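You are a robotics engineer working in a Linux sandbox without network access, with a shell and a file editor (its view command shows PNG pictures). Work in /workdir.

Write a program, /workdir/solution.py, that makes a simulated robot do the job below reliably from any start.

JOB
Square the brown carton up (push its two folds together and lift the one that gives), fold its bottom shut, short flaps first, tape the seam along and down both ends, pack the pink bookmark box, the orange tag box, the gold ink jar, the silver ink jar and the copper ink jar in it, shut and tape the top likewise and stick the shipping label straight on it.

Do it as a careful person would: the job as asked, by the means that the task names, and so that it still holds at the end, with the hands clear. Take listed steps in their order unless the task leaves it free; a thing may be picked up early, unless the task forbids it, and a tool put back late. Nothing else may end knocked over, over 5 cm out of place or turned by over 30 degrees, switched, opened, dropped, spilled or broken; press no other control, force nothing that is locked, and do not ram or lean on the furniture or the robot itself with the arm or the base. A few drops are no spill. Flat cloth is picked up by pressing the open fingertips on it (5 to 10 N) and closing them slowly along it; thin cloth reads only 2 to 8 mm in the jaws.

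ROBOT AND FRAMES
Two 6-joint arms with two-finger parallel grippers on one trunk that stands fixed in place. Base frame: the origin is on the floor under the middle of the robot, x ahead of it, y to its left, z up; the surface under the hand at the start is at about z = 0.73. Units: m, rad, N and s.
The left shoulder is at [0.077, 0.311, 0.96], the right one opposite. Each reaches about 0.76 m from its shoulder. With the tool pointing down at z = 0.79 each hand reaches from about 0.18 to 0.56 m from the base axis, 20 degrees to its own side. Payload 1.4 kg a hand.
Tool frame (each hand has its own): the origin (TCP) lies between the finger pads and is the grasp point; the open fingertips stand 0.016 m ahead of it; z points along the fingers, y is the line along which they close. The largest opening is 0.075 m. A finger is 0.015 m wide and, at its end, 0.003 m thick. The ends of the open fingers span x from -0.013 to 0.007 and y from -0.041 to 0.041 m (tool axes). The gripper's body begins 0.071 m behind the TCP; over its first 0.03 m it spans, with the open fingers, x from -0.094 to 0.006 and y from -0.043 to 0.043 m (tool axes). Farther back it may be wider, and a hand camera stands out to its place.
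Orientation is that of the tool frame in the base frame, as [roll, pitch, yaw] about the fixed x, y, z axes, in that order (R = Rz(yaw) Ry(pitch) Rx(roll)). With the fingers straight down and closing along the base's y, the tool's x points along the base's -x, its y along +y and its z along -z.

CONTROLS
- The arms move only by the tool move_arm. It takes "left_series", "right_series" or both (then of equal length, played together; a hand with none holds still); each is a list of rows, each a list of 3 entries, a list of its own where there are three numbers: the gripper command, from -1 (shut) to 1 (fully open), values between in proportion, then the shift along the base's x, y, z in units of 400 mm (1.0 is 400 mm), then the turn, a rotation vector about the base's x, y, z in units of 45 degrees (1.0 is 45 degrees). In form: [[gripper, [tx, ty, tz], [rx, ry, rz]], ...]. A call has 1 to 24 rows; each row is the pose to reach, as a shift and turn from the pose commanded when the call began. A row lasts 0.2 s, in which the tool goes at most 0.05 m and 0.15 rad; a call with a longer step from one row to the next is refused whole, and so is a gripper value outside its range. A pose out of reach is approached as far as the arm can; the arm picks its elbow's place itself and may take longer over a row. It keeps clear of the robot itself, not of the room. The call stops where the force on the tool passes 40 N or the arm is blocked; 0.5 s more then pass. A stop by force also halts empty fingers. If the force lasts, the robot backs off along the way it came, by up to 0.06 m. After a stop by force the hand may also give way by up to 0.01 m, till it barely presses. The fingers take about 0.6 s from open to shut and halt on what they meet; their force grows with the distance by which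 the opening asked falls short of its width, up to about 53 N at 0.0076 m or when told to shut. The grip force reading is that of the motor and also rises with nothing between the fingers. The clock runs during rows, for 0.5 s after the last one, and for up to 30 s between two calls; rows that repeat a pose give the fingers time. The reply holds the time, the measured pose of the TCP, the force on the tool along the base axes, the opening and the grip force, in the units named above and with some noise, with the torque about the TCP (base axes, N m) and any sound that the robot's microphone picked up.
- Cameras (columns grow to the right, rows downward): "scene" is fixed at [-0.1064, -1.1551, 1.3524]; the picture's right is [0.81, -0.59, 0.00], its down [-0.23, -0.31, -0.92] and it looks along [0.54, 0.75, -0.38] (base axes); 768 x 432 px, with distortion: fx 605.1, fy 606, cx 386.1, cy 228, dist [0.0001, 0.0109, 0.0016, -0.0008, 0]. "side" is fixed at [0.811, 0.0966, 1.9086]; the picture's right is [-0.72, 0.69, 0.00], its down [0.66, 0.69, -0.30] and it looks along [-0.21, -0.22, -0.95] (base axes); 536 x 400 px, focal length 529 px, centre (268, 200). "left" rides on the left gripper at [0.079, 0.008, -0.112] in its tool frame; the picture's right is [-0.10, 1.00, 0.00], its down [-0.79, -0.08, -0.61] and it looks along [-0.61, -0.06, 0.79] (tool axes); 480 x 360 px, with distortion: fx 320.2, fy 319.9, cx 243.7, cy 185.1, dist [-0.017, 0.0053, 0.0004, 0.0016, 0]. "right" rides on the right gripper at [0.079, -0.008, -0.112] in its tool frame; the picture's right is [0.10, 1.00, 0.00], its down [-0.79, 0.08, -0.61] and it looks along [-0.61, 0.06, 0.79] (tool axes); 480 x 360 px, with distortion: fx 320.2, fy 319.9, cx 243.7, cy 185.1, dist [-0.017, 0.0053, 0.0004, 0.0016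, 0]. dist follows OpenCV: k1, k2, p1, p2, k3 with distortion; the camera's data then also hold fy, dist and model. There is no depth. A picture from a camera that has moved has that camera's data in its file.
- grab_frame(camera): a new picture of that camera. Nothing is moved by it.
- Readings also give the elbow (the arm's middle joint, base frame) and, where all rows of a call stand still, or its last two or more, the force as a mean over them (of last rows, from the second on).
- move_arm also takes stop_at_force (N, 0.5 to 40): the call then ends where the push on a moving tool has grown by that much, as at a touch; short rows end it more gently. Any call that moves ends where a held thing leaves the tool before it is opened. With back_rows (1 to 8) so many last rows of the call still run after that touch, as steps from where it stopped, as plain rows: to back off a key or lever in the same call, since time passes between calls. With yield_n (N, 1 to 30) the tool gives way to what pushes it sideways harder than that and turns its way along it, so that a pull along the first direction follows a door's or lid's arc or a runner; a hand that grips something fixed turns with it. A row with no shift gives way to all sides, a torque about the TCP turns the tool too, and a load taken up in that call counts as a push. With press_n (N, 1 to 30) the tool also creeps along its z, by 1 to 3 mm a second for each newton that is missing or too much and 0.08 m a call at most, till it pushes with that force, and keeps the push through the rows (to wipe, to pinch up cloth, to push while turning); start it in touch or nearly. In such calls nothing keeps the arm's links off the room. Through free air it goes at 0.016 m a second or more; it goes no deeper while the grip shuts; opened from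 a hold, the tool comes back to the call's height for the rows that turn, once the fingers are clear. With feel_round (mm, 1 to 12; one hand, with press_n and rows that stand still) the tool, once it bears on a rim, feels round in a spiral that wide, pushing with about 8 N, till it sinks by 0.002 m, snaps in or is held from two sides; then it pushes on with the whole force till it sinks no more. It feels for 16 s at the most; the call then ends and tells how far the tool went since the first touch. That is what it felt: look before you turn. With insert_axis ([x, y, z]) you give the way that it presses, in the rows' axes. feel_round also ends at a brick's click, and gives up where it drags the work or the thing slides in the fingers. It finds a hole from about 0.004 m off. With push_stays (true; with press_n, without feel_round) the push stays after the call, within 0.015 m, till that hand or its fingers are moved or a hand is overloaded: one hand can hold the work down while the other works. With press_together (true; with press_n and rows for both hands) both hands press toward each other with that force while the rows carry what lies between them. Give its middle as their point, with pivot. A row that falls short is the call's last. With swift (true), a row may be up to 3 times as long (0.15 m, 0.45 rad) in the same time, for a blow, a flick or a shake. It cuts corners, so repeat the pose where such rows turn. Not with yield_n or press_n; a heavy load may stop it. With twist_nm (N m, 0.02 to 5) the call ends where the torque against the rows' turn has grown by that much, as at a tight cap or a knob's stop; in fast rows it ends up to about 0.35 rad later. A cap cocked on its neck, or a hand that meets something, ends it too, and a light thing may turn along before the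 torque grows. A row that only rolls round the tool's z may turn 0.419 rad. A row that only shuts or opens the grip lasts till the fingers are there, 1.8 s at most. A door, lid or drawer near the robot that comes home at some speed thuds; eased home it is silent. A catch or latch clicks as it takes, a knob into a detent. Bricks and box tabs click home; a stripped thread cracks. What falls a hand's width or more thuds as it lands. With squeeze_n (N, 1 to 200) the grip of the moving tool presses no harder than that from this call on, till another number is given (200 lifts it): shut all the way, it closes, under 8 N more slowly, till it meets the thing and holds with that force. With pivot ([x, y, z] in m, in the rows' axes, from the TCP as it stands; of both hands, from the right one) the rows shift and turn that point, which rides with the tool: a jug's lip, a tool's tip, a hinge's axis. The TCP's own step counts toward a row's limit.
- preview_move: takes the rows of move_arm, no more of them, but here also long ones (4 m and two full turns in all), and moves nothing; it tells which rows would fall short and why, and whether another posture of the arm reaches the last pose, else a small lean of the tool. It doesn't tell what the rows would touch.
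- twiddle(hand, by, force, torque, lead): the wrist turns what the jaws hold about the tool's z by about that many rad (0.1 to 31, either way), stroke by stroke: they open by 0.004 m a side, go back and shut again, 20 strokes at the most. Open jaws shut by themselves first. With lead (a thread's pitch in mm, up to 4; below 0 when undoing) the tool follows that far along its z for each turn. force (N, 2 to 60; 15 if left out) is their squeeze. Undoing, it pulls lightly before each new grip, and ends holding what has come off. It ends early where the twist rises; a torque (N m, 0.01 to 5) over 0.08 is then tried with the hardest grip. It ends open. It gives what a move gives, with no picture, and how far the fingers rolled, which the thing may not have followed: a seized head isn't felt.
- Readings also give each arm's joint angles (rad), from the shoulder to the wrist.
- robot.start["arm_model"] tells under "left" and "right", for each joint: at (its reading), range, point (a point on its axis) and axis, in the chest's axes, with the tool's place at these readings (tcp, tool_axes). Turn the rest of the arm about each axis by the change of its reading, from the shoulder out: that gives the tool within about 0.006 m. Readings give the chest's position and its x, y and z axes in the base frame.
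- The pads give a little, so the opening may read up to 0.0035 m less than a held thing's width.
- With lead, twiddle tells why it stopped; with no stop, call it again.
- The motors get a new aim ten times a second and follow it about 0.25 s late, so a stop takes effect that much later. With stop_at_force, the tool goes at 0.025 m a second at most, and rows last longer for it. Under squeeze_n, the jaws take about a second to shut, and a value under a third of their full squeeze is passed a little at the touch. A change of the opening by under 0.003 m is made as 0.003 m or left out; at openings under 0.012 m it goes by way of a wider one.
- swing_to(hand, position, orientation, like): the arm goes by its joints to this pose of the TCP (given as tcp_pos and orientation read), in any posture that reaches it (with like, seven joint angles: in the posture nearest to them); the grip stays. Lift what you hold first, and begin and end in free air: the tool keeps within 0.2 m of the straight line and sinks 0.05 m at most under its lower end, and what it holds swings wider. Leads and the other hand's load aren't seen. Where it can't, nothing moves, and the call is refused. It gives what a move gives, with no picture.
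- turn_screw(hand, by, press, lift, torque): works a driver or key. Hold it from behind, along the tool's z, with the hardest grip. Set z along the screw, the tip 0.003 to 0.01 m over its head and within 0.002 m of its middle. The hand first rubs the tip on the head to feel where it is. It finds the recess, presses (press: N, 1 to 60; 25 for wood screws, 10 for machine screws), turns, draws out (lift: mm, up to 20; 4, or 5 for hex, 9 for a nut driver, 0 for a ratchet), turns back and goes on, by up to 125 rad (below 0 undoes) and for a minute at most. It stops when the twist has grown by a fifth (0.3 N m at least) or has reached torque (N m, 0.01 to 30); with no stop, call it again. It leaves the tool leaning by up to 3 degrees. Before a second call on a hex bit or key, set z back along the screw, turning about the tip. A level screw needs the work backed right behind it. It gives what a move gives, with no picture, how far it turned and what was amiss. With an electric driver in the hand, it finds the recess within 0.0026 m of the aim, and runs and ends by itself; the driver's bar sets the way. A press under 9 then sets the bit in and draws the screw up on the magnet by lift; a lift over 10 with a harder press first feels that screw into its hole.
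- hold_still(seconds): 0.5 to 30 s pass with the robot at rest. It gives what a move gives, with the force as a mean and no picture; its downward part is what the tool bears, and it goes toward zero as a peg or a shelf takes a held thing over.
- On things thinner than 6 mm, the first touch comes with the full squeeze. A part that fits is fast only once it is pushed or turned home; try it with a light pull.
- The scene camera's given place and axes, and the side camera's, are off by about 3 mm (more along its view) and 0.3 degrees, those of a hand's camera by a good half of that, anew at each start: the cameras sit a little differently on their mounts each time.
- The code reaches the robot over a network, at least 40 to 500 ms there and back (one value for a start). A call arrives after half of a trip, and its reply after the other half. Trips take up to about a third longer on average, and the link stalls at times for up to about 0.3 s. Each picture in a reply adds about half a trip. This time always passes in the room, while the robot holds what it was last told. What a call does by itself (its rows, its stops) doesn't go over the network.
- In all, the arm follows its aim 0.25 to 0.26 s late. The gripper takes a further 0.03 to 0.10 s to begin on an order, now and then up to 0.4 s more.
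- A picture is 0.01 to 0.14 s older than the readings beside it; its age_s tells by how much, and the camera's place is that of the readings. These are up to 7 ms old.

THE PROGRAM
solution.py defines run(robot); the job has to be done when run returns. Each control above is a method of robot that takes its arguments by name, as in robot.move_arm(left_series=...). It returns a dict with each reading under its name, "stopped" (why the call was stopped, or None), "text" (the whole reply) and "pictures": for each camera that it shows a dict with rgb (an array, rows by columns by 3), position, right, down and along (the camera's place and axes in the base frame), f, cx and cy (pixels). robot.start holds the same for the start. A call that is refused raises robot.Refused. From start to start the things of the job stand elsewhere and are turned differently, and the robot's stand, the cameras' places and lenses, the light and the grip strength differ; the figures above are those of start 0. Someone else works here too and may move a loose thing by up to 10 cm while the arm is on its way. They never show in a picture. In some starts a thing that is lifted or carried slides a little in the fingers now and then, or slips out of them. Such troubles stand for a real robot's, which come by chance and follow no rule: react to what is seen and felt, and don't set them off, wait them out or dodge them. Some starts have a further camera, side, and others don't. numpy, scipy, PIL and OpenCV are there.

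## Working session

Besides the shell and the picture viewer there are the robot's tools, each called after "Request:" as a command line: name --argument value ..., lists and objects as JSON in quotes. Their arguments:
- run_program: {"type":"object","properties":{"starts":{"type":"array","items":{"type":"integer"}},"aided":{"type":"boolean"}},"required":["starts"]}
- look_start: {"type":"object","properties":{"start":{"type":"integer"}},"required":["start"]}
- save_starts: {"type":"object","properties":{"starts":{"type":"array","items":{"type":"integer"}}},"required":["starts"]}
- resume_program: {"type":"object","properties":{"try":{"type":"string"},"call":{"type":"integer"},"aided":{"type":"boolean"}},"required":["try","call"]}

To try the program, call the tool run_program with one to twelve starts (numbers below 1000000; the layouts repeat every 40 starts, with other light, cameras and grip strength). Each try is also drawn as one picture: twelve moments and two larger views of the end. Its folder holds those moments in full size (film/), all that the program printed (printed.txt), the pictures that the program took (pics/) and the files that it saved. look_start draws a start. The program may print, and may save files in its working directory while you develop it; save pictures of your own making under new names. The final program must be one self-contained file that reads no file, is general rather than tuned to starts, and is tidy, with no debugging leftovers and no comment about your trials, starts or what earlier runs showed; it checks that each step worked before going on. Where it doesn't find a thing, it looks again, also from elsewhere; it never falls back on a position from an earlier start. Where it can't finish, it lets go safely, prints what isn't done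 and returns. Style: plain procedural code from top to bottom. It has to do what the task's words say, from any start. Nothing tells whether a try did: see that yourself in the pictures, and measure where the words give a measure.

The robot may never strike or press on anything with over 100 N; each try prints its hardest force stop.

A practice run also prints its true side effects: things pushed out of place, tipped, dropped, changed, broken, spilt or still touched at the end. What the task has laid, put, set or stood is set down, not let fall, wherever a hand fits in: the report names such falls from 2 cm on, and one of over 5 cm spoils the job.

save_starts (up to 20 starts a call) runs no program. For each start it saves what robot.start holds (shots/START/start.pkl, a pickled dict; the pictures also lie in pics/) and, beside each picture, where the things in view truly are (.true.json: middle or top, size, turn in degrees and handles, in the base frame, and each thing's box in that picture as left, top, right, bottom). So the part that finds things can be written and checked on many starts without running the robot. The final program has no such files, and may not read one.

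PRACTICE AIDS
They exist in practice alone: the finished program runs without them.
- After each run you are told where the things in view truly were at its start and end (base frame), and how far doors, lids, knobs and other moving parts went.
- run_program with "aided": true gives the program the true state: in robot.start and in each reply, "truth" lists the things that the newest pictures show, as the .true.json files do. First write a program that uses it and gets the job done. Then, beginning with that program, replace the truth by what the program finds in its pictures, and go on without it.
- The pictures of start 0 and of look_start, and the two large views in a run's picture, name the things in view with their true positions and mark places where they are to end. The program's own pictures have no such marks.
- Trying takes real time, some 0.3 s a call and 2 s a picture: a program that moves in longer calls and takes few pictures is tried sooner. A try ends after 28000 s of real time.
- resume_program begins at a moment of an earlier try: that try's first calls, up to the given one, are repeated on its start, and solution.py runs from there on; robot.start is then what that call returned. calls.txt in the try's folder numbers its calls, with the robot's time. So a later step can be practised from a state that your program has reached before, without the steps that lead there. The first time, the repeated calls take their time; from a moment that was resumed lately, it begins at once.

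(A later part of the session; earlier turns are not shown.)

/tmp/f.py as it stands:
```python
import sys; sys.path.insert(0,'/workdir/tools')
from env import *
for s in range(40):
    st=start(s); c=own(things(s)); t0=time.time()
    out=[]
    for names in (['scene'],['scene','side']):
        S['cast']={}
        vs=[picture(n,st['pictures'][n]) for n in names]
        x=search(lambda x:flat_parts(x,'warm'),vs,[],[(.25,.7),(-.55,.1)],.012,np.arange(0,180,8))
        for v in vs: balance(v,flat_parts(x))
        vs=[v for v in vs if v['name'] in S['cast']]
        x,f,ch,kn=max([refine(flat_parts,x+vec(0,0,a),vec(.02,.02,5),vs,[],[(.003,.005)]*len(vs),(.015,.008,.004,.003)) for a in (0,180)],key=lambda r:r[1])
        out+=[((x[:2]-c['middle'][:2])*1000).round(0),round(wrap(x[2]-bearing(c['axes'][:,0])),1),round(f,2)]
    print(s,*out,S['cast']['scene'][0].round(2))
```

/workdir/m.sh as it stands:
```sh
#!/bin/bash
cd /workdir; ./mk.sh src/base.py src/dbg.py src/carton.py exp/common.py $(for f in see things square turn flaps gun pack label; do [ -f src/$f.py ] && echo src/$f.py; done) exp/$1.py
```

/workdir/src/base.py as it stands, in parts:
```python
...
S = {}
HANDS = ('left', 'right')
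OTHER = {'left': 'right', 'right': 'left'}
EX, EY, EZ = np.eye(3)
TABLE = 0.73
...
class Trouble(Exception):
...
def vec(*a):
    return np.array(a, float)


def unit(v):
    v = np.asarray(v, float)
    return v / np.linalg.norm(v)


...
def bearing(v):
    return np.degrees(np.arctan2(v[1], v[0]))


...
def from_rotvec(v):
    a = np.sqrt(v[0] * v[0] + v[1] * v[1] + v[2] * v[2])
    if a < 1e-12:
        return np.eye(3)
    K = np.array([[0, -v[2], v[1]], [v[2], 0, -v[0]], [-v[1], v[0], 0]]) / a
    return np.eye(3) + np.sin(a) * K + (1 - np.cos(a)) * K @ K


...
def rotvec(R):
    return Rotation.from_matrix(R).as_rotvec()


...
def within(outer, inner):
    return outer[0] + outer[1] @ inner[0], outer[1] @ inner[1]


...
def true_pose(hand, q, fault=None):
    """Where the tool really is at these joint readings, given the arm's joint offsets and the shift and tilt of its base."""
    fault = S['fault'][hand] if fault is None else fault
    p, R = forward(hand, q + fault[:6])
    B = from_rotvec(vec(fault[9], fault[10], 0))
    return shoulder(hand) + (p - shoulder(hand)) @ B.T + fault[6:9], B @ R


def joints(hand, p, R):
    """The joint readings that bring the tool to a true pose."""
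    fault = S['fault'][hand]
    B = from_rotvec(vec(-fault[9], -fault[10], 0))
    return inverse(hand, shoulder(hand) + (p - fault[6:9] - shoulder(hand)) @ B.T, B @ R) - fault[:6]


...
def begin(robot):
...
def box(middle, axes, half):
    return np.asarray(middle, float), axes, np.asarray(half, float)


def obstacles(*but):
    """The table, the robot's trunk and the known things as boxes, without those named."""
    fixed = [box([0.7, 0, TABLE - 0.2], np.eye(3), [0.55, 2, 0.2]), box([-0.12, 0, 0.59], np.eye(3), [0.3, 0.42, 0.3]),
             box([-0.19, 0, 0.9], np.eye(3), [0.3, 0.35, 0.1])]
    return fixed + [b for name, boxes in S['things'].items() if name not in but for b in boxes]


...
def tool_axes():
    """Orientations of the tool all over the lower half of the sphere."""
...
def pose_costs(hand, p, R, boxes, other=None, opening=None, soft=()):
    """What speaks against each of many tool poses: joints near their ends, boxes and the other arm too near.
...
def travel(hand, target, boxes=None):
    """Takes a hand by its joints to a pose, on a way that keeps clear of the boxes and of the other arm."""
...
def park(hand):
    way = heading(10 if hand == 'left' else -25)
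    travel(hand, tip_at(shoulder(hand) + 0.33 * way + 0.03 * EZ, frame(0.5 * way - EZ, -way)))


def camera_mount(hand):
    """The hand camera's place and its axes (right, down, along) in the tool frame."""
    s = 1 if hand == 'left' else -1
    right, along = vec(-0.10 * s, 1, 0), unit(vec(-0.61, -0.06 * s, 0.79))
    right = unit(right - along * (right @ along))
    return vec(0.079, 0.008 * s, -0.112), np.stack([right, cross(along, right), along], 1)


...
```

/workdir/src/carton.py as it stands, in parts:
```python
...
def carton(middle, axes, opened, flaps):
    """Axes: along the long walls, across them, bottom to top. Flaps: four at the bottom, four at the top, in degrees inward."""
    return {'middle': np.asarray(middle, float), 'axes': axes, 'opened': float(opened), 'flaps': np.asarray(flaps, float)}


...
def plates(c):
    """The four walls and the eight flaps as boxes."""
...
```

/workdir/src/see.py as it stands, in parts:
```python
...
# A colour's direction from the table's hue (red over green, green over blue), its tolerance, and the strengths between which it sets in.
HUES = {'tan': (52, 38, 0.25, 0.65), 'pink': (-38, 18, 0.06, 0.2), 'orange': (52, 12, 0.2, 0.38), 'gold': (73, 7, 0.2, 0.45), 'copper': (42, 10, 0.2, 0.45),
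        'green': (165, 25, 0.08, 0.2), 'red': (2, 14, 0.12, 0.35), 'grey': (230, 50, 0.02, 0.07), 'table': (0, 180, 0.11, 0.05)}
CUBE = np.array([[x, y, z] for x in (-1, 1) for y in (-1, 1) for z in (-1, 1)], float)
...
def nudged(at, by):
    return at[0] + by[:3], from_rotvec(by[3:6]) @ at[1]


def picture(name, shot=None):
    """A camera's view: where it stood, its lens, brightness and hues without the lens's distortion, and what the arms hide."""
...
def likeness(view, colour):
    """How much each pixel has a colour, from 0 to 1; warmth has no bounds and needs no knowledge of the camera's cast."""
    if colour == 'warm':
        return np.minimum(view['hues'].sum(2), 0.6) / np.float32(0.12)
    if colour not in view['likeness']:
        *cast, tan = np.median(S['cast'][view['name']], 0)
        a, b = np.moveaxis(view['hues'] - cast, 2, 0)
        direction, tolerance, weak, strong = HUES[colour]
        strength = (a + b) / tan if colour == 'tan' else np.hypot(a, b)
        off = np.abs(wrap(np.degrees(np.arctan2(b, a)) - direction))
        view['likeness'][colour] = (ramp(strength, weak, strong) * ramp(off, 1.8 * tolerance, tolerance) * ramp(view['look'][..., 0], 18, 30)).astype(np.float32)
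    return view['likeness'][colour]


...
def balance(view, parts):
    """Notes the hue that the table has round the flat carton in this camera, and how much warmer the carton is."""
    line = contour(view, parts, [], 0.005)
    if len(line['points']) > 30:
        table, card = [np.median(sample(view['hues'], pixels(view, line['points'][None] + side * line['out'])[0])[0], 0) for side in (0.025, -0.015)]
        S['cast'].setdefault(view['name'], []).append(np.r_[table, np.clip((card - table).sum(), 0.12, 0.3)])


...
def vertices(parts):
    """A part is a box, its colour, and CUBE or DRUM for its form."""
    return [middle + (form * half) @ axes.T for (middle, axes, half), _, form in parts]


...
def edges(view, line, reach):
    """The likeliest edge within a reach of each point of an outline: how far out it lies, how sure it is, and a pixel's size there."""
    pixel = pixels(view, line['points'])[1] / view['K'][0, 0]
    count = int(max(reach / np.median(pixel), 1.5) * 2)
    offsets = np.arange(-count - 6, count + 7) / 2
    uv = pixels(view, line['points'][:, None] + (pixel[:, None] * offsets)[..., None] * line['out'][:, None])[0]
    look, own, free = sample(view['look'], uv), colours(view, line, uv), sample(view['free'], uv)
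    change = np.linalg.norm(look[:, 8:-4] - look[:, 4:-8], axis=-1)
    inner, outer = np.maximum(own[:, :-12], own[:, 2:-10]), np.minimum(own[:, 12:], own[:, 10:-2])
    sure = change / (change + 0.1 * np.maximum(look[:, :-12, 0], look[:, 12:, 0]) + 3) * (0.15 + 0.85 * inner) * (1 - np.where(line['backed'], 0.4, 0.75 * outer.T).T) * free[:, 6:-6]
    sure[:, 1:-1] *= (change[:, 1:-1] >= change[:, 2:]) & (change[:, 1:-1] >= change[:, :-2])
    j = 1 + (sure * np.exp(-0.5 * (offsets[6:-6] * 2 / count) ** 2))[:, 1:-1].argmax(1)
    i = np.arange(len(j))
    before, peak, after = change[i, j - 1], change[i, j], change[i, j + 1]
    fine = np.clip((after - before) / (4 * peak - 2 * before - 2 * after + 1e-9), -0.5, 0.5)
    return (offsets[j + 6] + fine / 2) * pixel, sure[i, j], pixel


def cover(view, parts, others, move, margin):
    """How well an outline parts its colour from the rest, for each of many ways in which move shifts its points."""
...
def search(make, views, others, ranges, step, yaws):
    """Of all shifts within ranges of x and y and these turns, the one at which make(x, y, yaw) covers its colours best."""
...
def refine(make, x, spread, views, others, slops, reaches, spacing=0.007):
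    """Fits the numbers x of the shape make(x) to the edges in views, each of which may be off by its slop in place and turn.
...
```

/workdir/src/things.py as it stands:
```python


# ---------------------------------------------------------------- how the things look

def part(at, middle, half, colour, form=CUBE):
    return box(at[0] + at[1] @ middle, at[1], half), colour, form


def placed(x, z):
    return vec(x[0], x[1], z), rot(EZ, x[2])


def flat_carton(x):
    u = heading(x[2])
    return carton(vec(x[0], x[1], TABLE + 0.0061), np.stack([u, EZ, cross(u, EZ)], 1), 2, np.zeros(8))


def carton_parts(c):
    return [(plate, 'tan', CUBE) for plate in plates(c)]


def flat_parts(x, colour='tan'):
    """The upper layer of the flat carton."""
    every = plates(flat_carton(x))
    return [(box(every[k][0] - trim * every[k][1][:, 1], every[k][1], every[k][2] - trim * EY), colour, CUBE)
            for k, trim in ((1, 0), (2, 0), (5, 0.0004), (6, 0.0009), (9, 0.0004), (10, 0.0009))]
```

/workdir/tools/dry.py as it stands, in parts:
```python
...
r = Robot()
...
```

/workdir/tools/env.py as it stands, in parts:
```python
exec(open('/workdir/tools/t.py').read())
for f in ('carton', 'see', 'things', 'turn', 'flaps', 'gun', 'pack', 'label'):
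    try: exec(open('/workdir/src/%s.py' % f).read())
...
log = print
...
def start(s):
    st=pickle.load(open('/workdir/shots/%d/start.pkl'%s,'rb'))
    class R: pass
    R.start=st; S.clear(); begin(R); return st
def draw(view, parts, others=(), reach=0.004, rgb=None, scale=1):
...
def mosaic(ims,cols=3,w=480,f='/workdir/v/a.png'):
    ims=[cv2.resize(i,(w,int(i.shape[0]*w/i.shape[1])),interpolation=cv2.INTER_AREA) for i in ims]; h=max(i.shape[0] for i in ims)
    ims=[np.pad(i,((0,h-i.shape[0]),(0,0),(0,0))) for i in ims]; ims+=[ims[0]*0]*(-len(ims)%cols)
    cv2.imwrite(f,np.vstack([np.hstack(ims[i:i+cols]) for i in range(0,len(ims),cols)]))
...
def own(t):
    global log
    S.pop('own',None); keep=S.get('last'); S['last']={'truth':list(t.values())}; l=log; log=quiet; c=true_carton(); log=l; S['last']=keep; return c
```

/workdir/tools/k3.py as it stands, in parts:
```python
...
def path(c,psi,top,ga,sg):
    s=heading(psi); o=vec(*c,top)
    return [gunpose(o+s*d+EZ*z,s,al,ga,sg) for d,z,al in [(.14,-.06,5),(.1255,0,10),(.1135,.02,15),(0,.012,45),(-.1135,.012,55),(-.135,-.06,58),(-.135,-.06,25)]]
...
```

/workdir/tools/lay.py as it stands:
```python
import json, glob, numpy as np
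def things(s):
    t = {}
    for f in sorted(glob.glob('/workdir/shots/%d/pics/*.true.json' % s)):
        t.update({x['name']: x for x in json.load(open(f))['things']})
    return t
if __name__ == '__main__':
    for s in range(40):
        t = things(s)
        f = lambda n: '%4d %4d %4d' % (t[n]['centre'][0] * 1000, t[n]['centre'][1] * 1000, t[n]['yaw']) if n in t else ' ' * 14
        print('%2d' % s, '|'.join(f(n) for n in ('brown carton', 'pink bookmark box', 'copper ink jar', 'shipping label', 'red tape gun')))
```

```bash
cd /workdir && cat > src/survey.py <<'E'


# ---------------------------------------------------------------- calibration

FAULT_SPREAD = vec(0.02, 0.035, 0.035, 0.07, 0.07, 0.1, 0.012, 0.012, 0.004, 0.012, 0.012)


def vantage_points(hand, parts, count):
    """Joint angles, as different as can be, from which a hand's camera sees the flat carton."""
    at, axes = camera_mount(hand)
    sight, outline = unit(axes @ vec(0, -0.17, 1)), np.vstack(vertices(parts))
    R = np.concatenate([tool_axes()] * 3)
    p = outline.mean(0) - np.repeat([0.3, 0.36, 0.43], len(tool_axes()))[:, None] * (R @ sight) - R @ at
    local = ((outline - p[:, None]) @ R - at) @ axes
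    shown = ((np.abs(local[..., 0]) < 0.72 * local[..., 2]) & (np.abs(local[..., 1] + 0.12 * local[..., 2]) < 0.42 * local[..., 2])).mean(1)
    good = (pose_costs(hand, p, R, obstacles(), S['want'][OTHER[hand]], 0) < 1.5) & ((R @ sight)[:, 2] < -0.55) & (shown > 0.75)
    q = joints(hand, p[good], R[good])
    if len(q) < count:
        raise Trouble('the %s camera cannot be brought over the carton' % hand)
    chosen = [q[((R @ sight)[good, 2] - shown[good]).argmin()]]
    while len(chosen) < count:
        chosen.append(q[np.min([np.linalg.norm((q - c) * vec(2, 1.5, 1.5, 1.2, 1.2, 0.6), axis=1) for c in chosen], 0).argmax()])
    for i in range(1, count):
        chosen[i:] = sorted(chosen[i:], key=lambda c: np.abs(c - chosen[i - 1]).max())
    return chosen


def sight_carton(view, x, wide):
    """Corrects a view's pose by the flat carton; the pose may be off by wide degrees. Gives the share of the outline found, the pose and what is known of it."""
    p, R = view['pose']
    grid = np.linspace(-wide, wide, 15)
    spins = np.array([from_rotvec(R @ np.radians([a, b, c])) for a in grid for b in grid for c in grid[1::2]])
    scores = cover(view, flat_parts(x, 'warm'), [], lambda points: p + (points - p) @ spins, 0.012)
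    view = dict(view, pose=(p, spins[np.argmax(scores)] @ R))
    balance(view, flat_parts(x))
    if view['name'] not in S['cast']:
        return 0, view['pose'], None
    parts, slop = flat_parts(x), (0.02, 0.06) if view['name'] in HANDS else (0.008, 0.005)
    _, found, change, known = refine(lambda _: parts, vec(), vec(), [view], [], [slop], (0.02, 0.012, 0.007, 0.004, 0.003, 0.002), 0.005)
    return found, nudged(view['pose'], change), known


def fit_fault(hand, views):
    """The arm's faults that explain best where its camera was found to be."""
    def misses(fault):
        poses = [within(true_pose(hand, view['q'], fault), view['mount']) for view in views]
        return np.concatenate([view['weight'] @ np.r_[p - view['pose'][0], rotvec(R @ view['pose'][1].T)] for view, (p, R) in zip(views, poses)] + [fault / FAULT_SPREAD])

    fit = least_squares(misses, S['fault'][hand], x_scale=FAULT_SPREAD, loss='soft_l1', f_scale=2)
    S['fault'][hand] = fit.x
    return fit.fun


def calibrate(hand, x, count=8):
    """Looks at the flat carton from several postures and learns how the arm's readings differ from where its hand is."""
    views, S['grip'][hand] = [], -1
    for q in vantage_points(hand, flat_parts(x), count):
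        travel(hand, true_pose(hand, q))
        view = picture(hand)
        ways = [x] if views else [x, x + vec(0, 0, 180)]
        (found, view['pose'], known), way = max(((sight_carton(view, way, 11 if len(views) < 3 else 5), way) for way in ways), key=lambda r: r[0][0])
        log('sight', hand, round(found, 2), way)
        if found > 0.6:
            x = way
            view['weight'] = np.linalg.inv(np.linalg.cholesky(4 * np.linalg.inv(known) + np.diag(np.repeat([0.001, 0.003], 3) ** 2)))
            views.append(view)
            miss = fit_fault(hand, views)
            log('   fault', np.round(S['fault'][hand] * np.r_[[57.3] * 6, [1000] * 3, 57.3, 57.3], 1), np.abs(miss[:-11]).mean().round(2))
    return x, views
E
sed -i 's/for f in see things square/for f in see things survey square/' m.sh; sed -i "s/'see', 'things', /'see', 'things', 'survey', /" tools/env.py
cat > exp/c1.py <<'E'


def run(robot):
    begin(robot)
    S['things'] = {'unknown': [box([0.7, 0, TABLE], np.eye(3), [0.5, 1, 0.11])]}
    for hand in HANDS:
        park(hand)
    views = [picture(name) for name in S['fixed']]
    S['things'] = {}
    x = search(lambda x: flat_parts(x, 'warm'), views, [], [(0.25, 0.7), (-0.55, 0.1)], 0.012, np.arange(0, 180, 8))
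    for v in views:
        balance(v, flat_parts(x))
    views = [v for v in views if v['name'] in S['cast']]
    x, found = max([refine(flat_parts, x + vec(0, 0, a), vec(0.02, 0.02, 5), views, [], [(0.003, 0.005)] * len(views), (0.015, 0.008, 0.004, 0.003))[:2] for a in (0, 180)], key=lambda r: r[1])
    log('flat', x, found)
    S['things'] = {'unknown': [box([0.7, 0, TABLE], np.eye(3), [0.5, 1, 0.11]), box([x[0] + 0.55, 0, 0.9], np.eye(3), [0.25, 1, 0.2])]}
    for hand in HANDS[::-1]:
        x, _ = calibrate(hand, x, 12)
        park(hand)
E
./m.sh c1 && time python3 tools/dry.py 37 && grep -v '#' /tmp/dry/log.txt | head -40
```

```text
dry ok 61 calls 115 s
travel left 0.092 [0.117 0.142]
travel right 0.105 [0.151 0.135]
flat [ 0.4539 -0.2352 90.1339] 0.7450980392156863
travel right 0.104 [0.135 0.162]
sight right 0.59 [  0.4539  -0.2352 270.1339]
travel right 0.063 [0.162 0.093]
sight right 0.59 [  0.4539  -0.2352 270.1339]
travel right 0.053 [0.093 0.086]
sight right 0.59 [  0.4539  -0.2352 270.1339]
travel right 0.028 [0.086 0.058]
sight right 0.59 [  0.4539  -0.2352 270.1339]
travel right 0.028 [0.058 0.067]
sight right 0.63 [  0.4539  -0.2352 270.1339]
   fault [ -0.8  -0.5   0.4   1.8  -1.2   5.   -5.3 -15.1   0.2   0.1  -0. ] 0.19
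travel right 0.003 [0.068 0.025]
sight right 0.6 [  0.4539  -0.2352 270.1339]
travel right 0.006 [0.025 0.146]
sight right 0.58 [  0.4539  -0.2352 270.1339]
travel right 0.046 [0.146 0.076]
sight right 0.63 [  0.4539  -0.2352 270.1339]
   fault [ -2.1   0.9  -0.7   0.8  -1.9   3.7 -15.3  -4.6   2.4   0.2   0.1] 0.52
travel right 0.003 [0.077 0.02 ]
sight right 0.54 [  0.4539  -0.2352 270.1339]
travel right 0.004 [0.02  0.079]
sight right 0.59 [  0.4539  -0.2352 270.1339]
travel right 0.003 [0.079 0.018]
sight right 0.6 [  0.4539  -0.2352 270.1339]
   fault [ -5.3   0.4  -1.1   1.1  -0.1   0.7 -17.1   4.5   2.4  -0.3   0.8] 0.35
travel right 0.004 [0.021 0.049]
sight right 0.61 [  0.4539  -0.2352 270.1339]
   fault [ -5.6   0.4  -0.8   0.8  -0.1   0.4 -17.1   5.6   3.8  -0.3   0.9] 0.29
travel right 0.025 [0.049 0.135]
travel left 0.053 [0.142 0.083]
sight left 0.0 [  0.4539  -0.2352 270.1339]
travel left 0.04 [0.083 0.07 ]
sight left 0.0 [  0.4539  -0.2352 270.1339]
travel left 0.003 [0.07  0.022]
sight left 0.0 [  0.4539  -0.2352 270.1339]
travel left 0.003 [0.022 0.058]
sight left 0.0 [  0.4539  -0.2352 270.1339]
real	0m4.365s
user	0m4.513s
sys	0m0.252s
```

```bash
cd /workdir && cat > /tmp/g3.py <<'E'
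import sys; sys.path.insert(0,'/workdir/tools')
from env import *
ims=[]
for s in (37,0):
  for a in (0,180):
    st=start(s); c=own(things(s)); x=vec(*c['middle'][:2],bearing(c['axes'][:,0])+a)
    v=picture('right',st['pictures']['right'])
    f,v['pose'],k=sight_carton(v,x,11); print(f)
    ims.append(draw(v,flat_parts(x),scale=2))
mosaic(ims,2,800)
E
python3 /tmp/g3.py
```

```text
0.5719424460431655
0.6431095406360424
0.6271186440677966
0.4908256880733945
```

View /workdir/v/a.png

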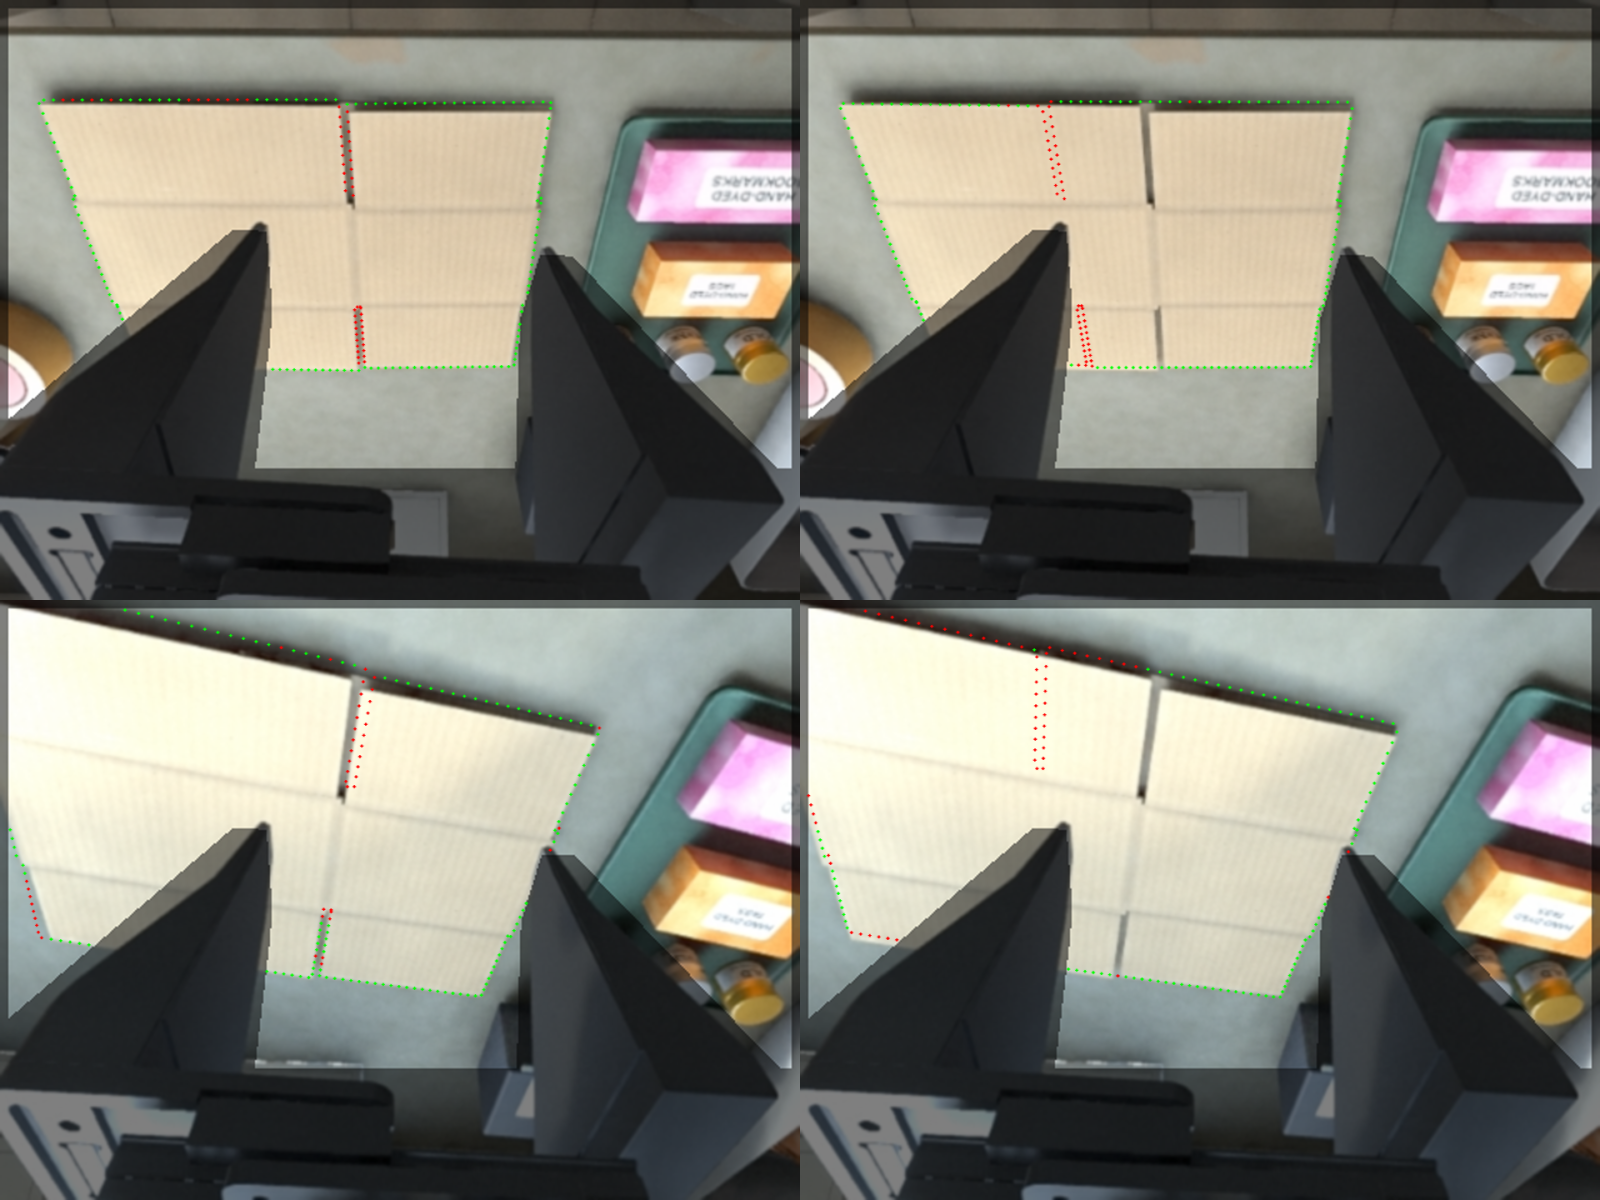

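```bash
cd /workdir && python3 - <<'E'
s=open('src/see.py').read()
s=s.replace("""    change = np.linalg.norm(look[:, 8:-4] - look[:, 4:-8], axis=-1)
""","""    drop, lit = look[:, 4:-8] - look[:, 8:-4], (line['colour'] == 'card')[:, None]
    change = np.where(lit, np.maximum(drop @ vec(1, 0.4, 0.6), 0), np.linalg.norm(drop, axis=-1))
""")
s=s.replace("(1 - np.where(line['backed'], 0.4, 0.75 * outer.T).T)","(1 - np.where(line['backed'][:, None], 0.4, 0.75 * outer * ~lit))")
s=s.replace("HUES = {'tan': (52, 38, 0.25, 0.65), ","HUES = {'tan': (52, 38, 0.25, 0.65), 'card': (60, 50, 0.1, 0.45), ")
s=s.replace("if colour == 'tan' else","if colour in ('tan', 'card') else")
open('src/see.py','w').write(s)
s=open('src/things.py').read()
s=s[:s.index("def flat_parts")]+'''def flat_parts(x, colour='card'):
    """The upper face of the flat carton."""
    every = plates(flat_carton(x))
    return [(box(every[k][0] + THIN * EZ - trim * every[k][1][:, 1], every[k][1], every[k][2] - vec(0, trim, THIN)), colour, CUBE)
            for k, trim in ((1, 0), (2, 0), (5, 0.0004), (6, 0.0009), (9, 0.0004), (10, 0.0009))]
THIN = 0.0015
'''
open('src/things.py','w').write(s)
E
python3 /tmp/g3.py; python3 /tmp/f.py | awk '{printf "%s%s", $0, (NR%2?"  ||  ":"\n")}'; ./m.sh c1
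```

```text
0.9571428571428572
0.5035460992907801
0.951417004048583
0.5155555555555555
0 [ -1. -10.] -0.6 0.95 [-0. -6.] -0.3 0.94 [-0.09  0.05  0.24]  ||  1 [-3. -2.] -0.1 0.96 [ 1. -2.] -0.2 0.98 [-0.04  0.05  0.23]
2 [-2. -3.] -0.4 0.93 [-2. -2.] -0.3 0.94 [-0.03  0.14  0.23]  ||  3 [0. 5.] 0.2 0.95 [2. 3.] 0.2 0.94 [-0.01  0.06  0.23]
4 [-2. -1.] -0.4 0.96 [-3. -0.] -0.3 0.97 [-0.07  0.08  0.23]  ||  5 [-5. -8.] -0.4 0.92 [-6. -1.] -0.1 0.9 [-0.03  0.08  0.22]
6 [-1. -2.] -0.3 0.94 [-1. -1.] -0.1 0.96 [0.03 0.11 0.2 ]  ||  7 [-4. -1.] -0.3 0.93 [-1. -3.] -0.3 0.95 [0.01 0.09 0.22]
8 [-8. -5.] -0.3 0.92 [-1. -3.] -0.3 0.96 [-0.02  0.04  0.24]  ||  9 [-2. -5.] -0.3 0.96 [-4. -2.] -0.1 0.97 [-0.06  0.03  0.2 ]
10 [ 0. -2.] -0.3 0.95 [2. 0.] -0.2 0.92 [-0.1   0.03  0.25]  ||  11 [-4. -9.] 0.0 0.91 [ -1. -17.] 0.1 0.81 [-0.05  0.07  0.22]
12 [-3. -4.] -0.3 0.88 [-2. -1.] -0.1 0.91 [0.   0.11 0.21]  ||  13 [ -5. -20.] -0.2 0.87 [-5. -4.] -0.3 0.96 [0.02 0.15 0.23]
14 [-1. -6.] -0.3 0.9 [-2. -3.] -0.2 0.95 [-0.05  0.06  0.24]  ||  15 [-2. -7.] -0.0 0.91 [-1. -4.] 0.0 0.94 [0.01 0.09 0.24]
16 [-6. -1.] -0.2 0.91 [-4. -1.] -0.2 0.93 [-0.07  0.06  0.23]  ||  17 [-4. -4.] -0.0 0.87 [-2. -2.] -0.1 0.86 [0.05 0.14 0.17]
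18 [-2. -1.] -0.0 0.95 [-1. -1.] -0.1 0.97 [-0.05  0.06  0.22]  ||  19 [-5.  2.] -0.2 0.96 [-3.  1.] -0.3 0.98 [-0.01  0.08  0.22]
20 [ 5. -0.] -0.3 0.95 [0. 0.] -0.1 0.97 [0.01 0.12 0.25]  ||  21 [-1.  0.] -0.4 0.94 [-4.  1.] -0.3 0.97 [-0.    0.08  0.19]
22 [-2. -5.] -0.5 0.96 [-3. -4.] -0.3 0.98 [-0.05  0.04  0.24]  ||  23 [-0. -2.] -0.3 0.95 [-2.  0.] -0.2 0.96 [-0.03  0.07  0.25]
24 [ 0. -2.] -0.5 0.95 [-0.  2.] -0.3 0.92 [-0.04  0.08  0.2 ]  ||  25 [-3. -4.] -0.1 0.93 [-2. -3.] -0.1 0.96 [-0.02  0.07  0.13]
26 [-2.  1.] 0.0 0.95 [-2.  2.] -0.0 0.97 [0.02 0.08 0.22]  ||  27 [-5. -3.] -0.4 0.95 [-5. -1.] -0.3 0.96 [-0.06  0.04  0.25]
28 [-0. -9.] -0.6 0.92 [-3. -5.] -0.3 0.89 [-0.04  0.08  0.23]  ||  29 [-6.  1.] 0.1 0.96 [-5.  1.] 0.0 0.97 [-0.    0.1   0.17]
30 [-5. -7.] 0.0 0.94 [-3. -4.] -0.1 0.96 [-0.02  0.09  0.24]  ||  31 [-7. -7.] -0.1 0.95 [-3. -3.] -0.3 0.94 [-0.1   0.02  0.24]
32 [-8. 38.] -177.1 0.7 [-1.  3.] 0.0 0.91 [-0.11  0.03  0.21]  ||  33 [1. 7.] 0.1 0.77 [4. 6.] 0.0 0.79 [-0.01  0.06  0.16]
34 [-4. -4.] -0.2 0.97 [-7. -2.] 0.0 0.94 [-0.06  0.06  0.22]  ||  35 [-4. -3.] -0.3 0.97 [-5. -1.] -0.2 0.98 [0.02 0.15 0.17]
36 [-7. -5.] -0.1 0.95 [-7. -3.] 0.0 0.97 [-0.05  0.04  0.25]  ||  37 [-2. -1.] -0.5 0.94 [-1.  1.] -0.3 0.96 [-0.01  0.09  0.24]
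38 [-4.  2.] 0.1 0.94 [-3.  0.] -0.2 0.97 [-0.03  0.11  0.25]  ||  39 [ 3. -2.] -0.3 0.94 [ 2. -1.] -0.1 0.95 [-0.05  0.08  0.23]
```

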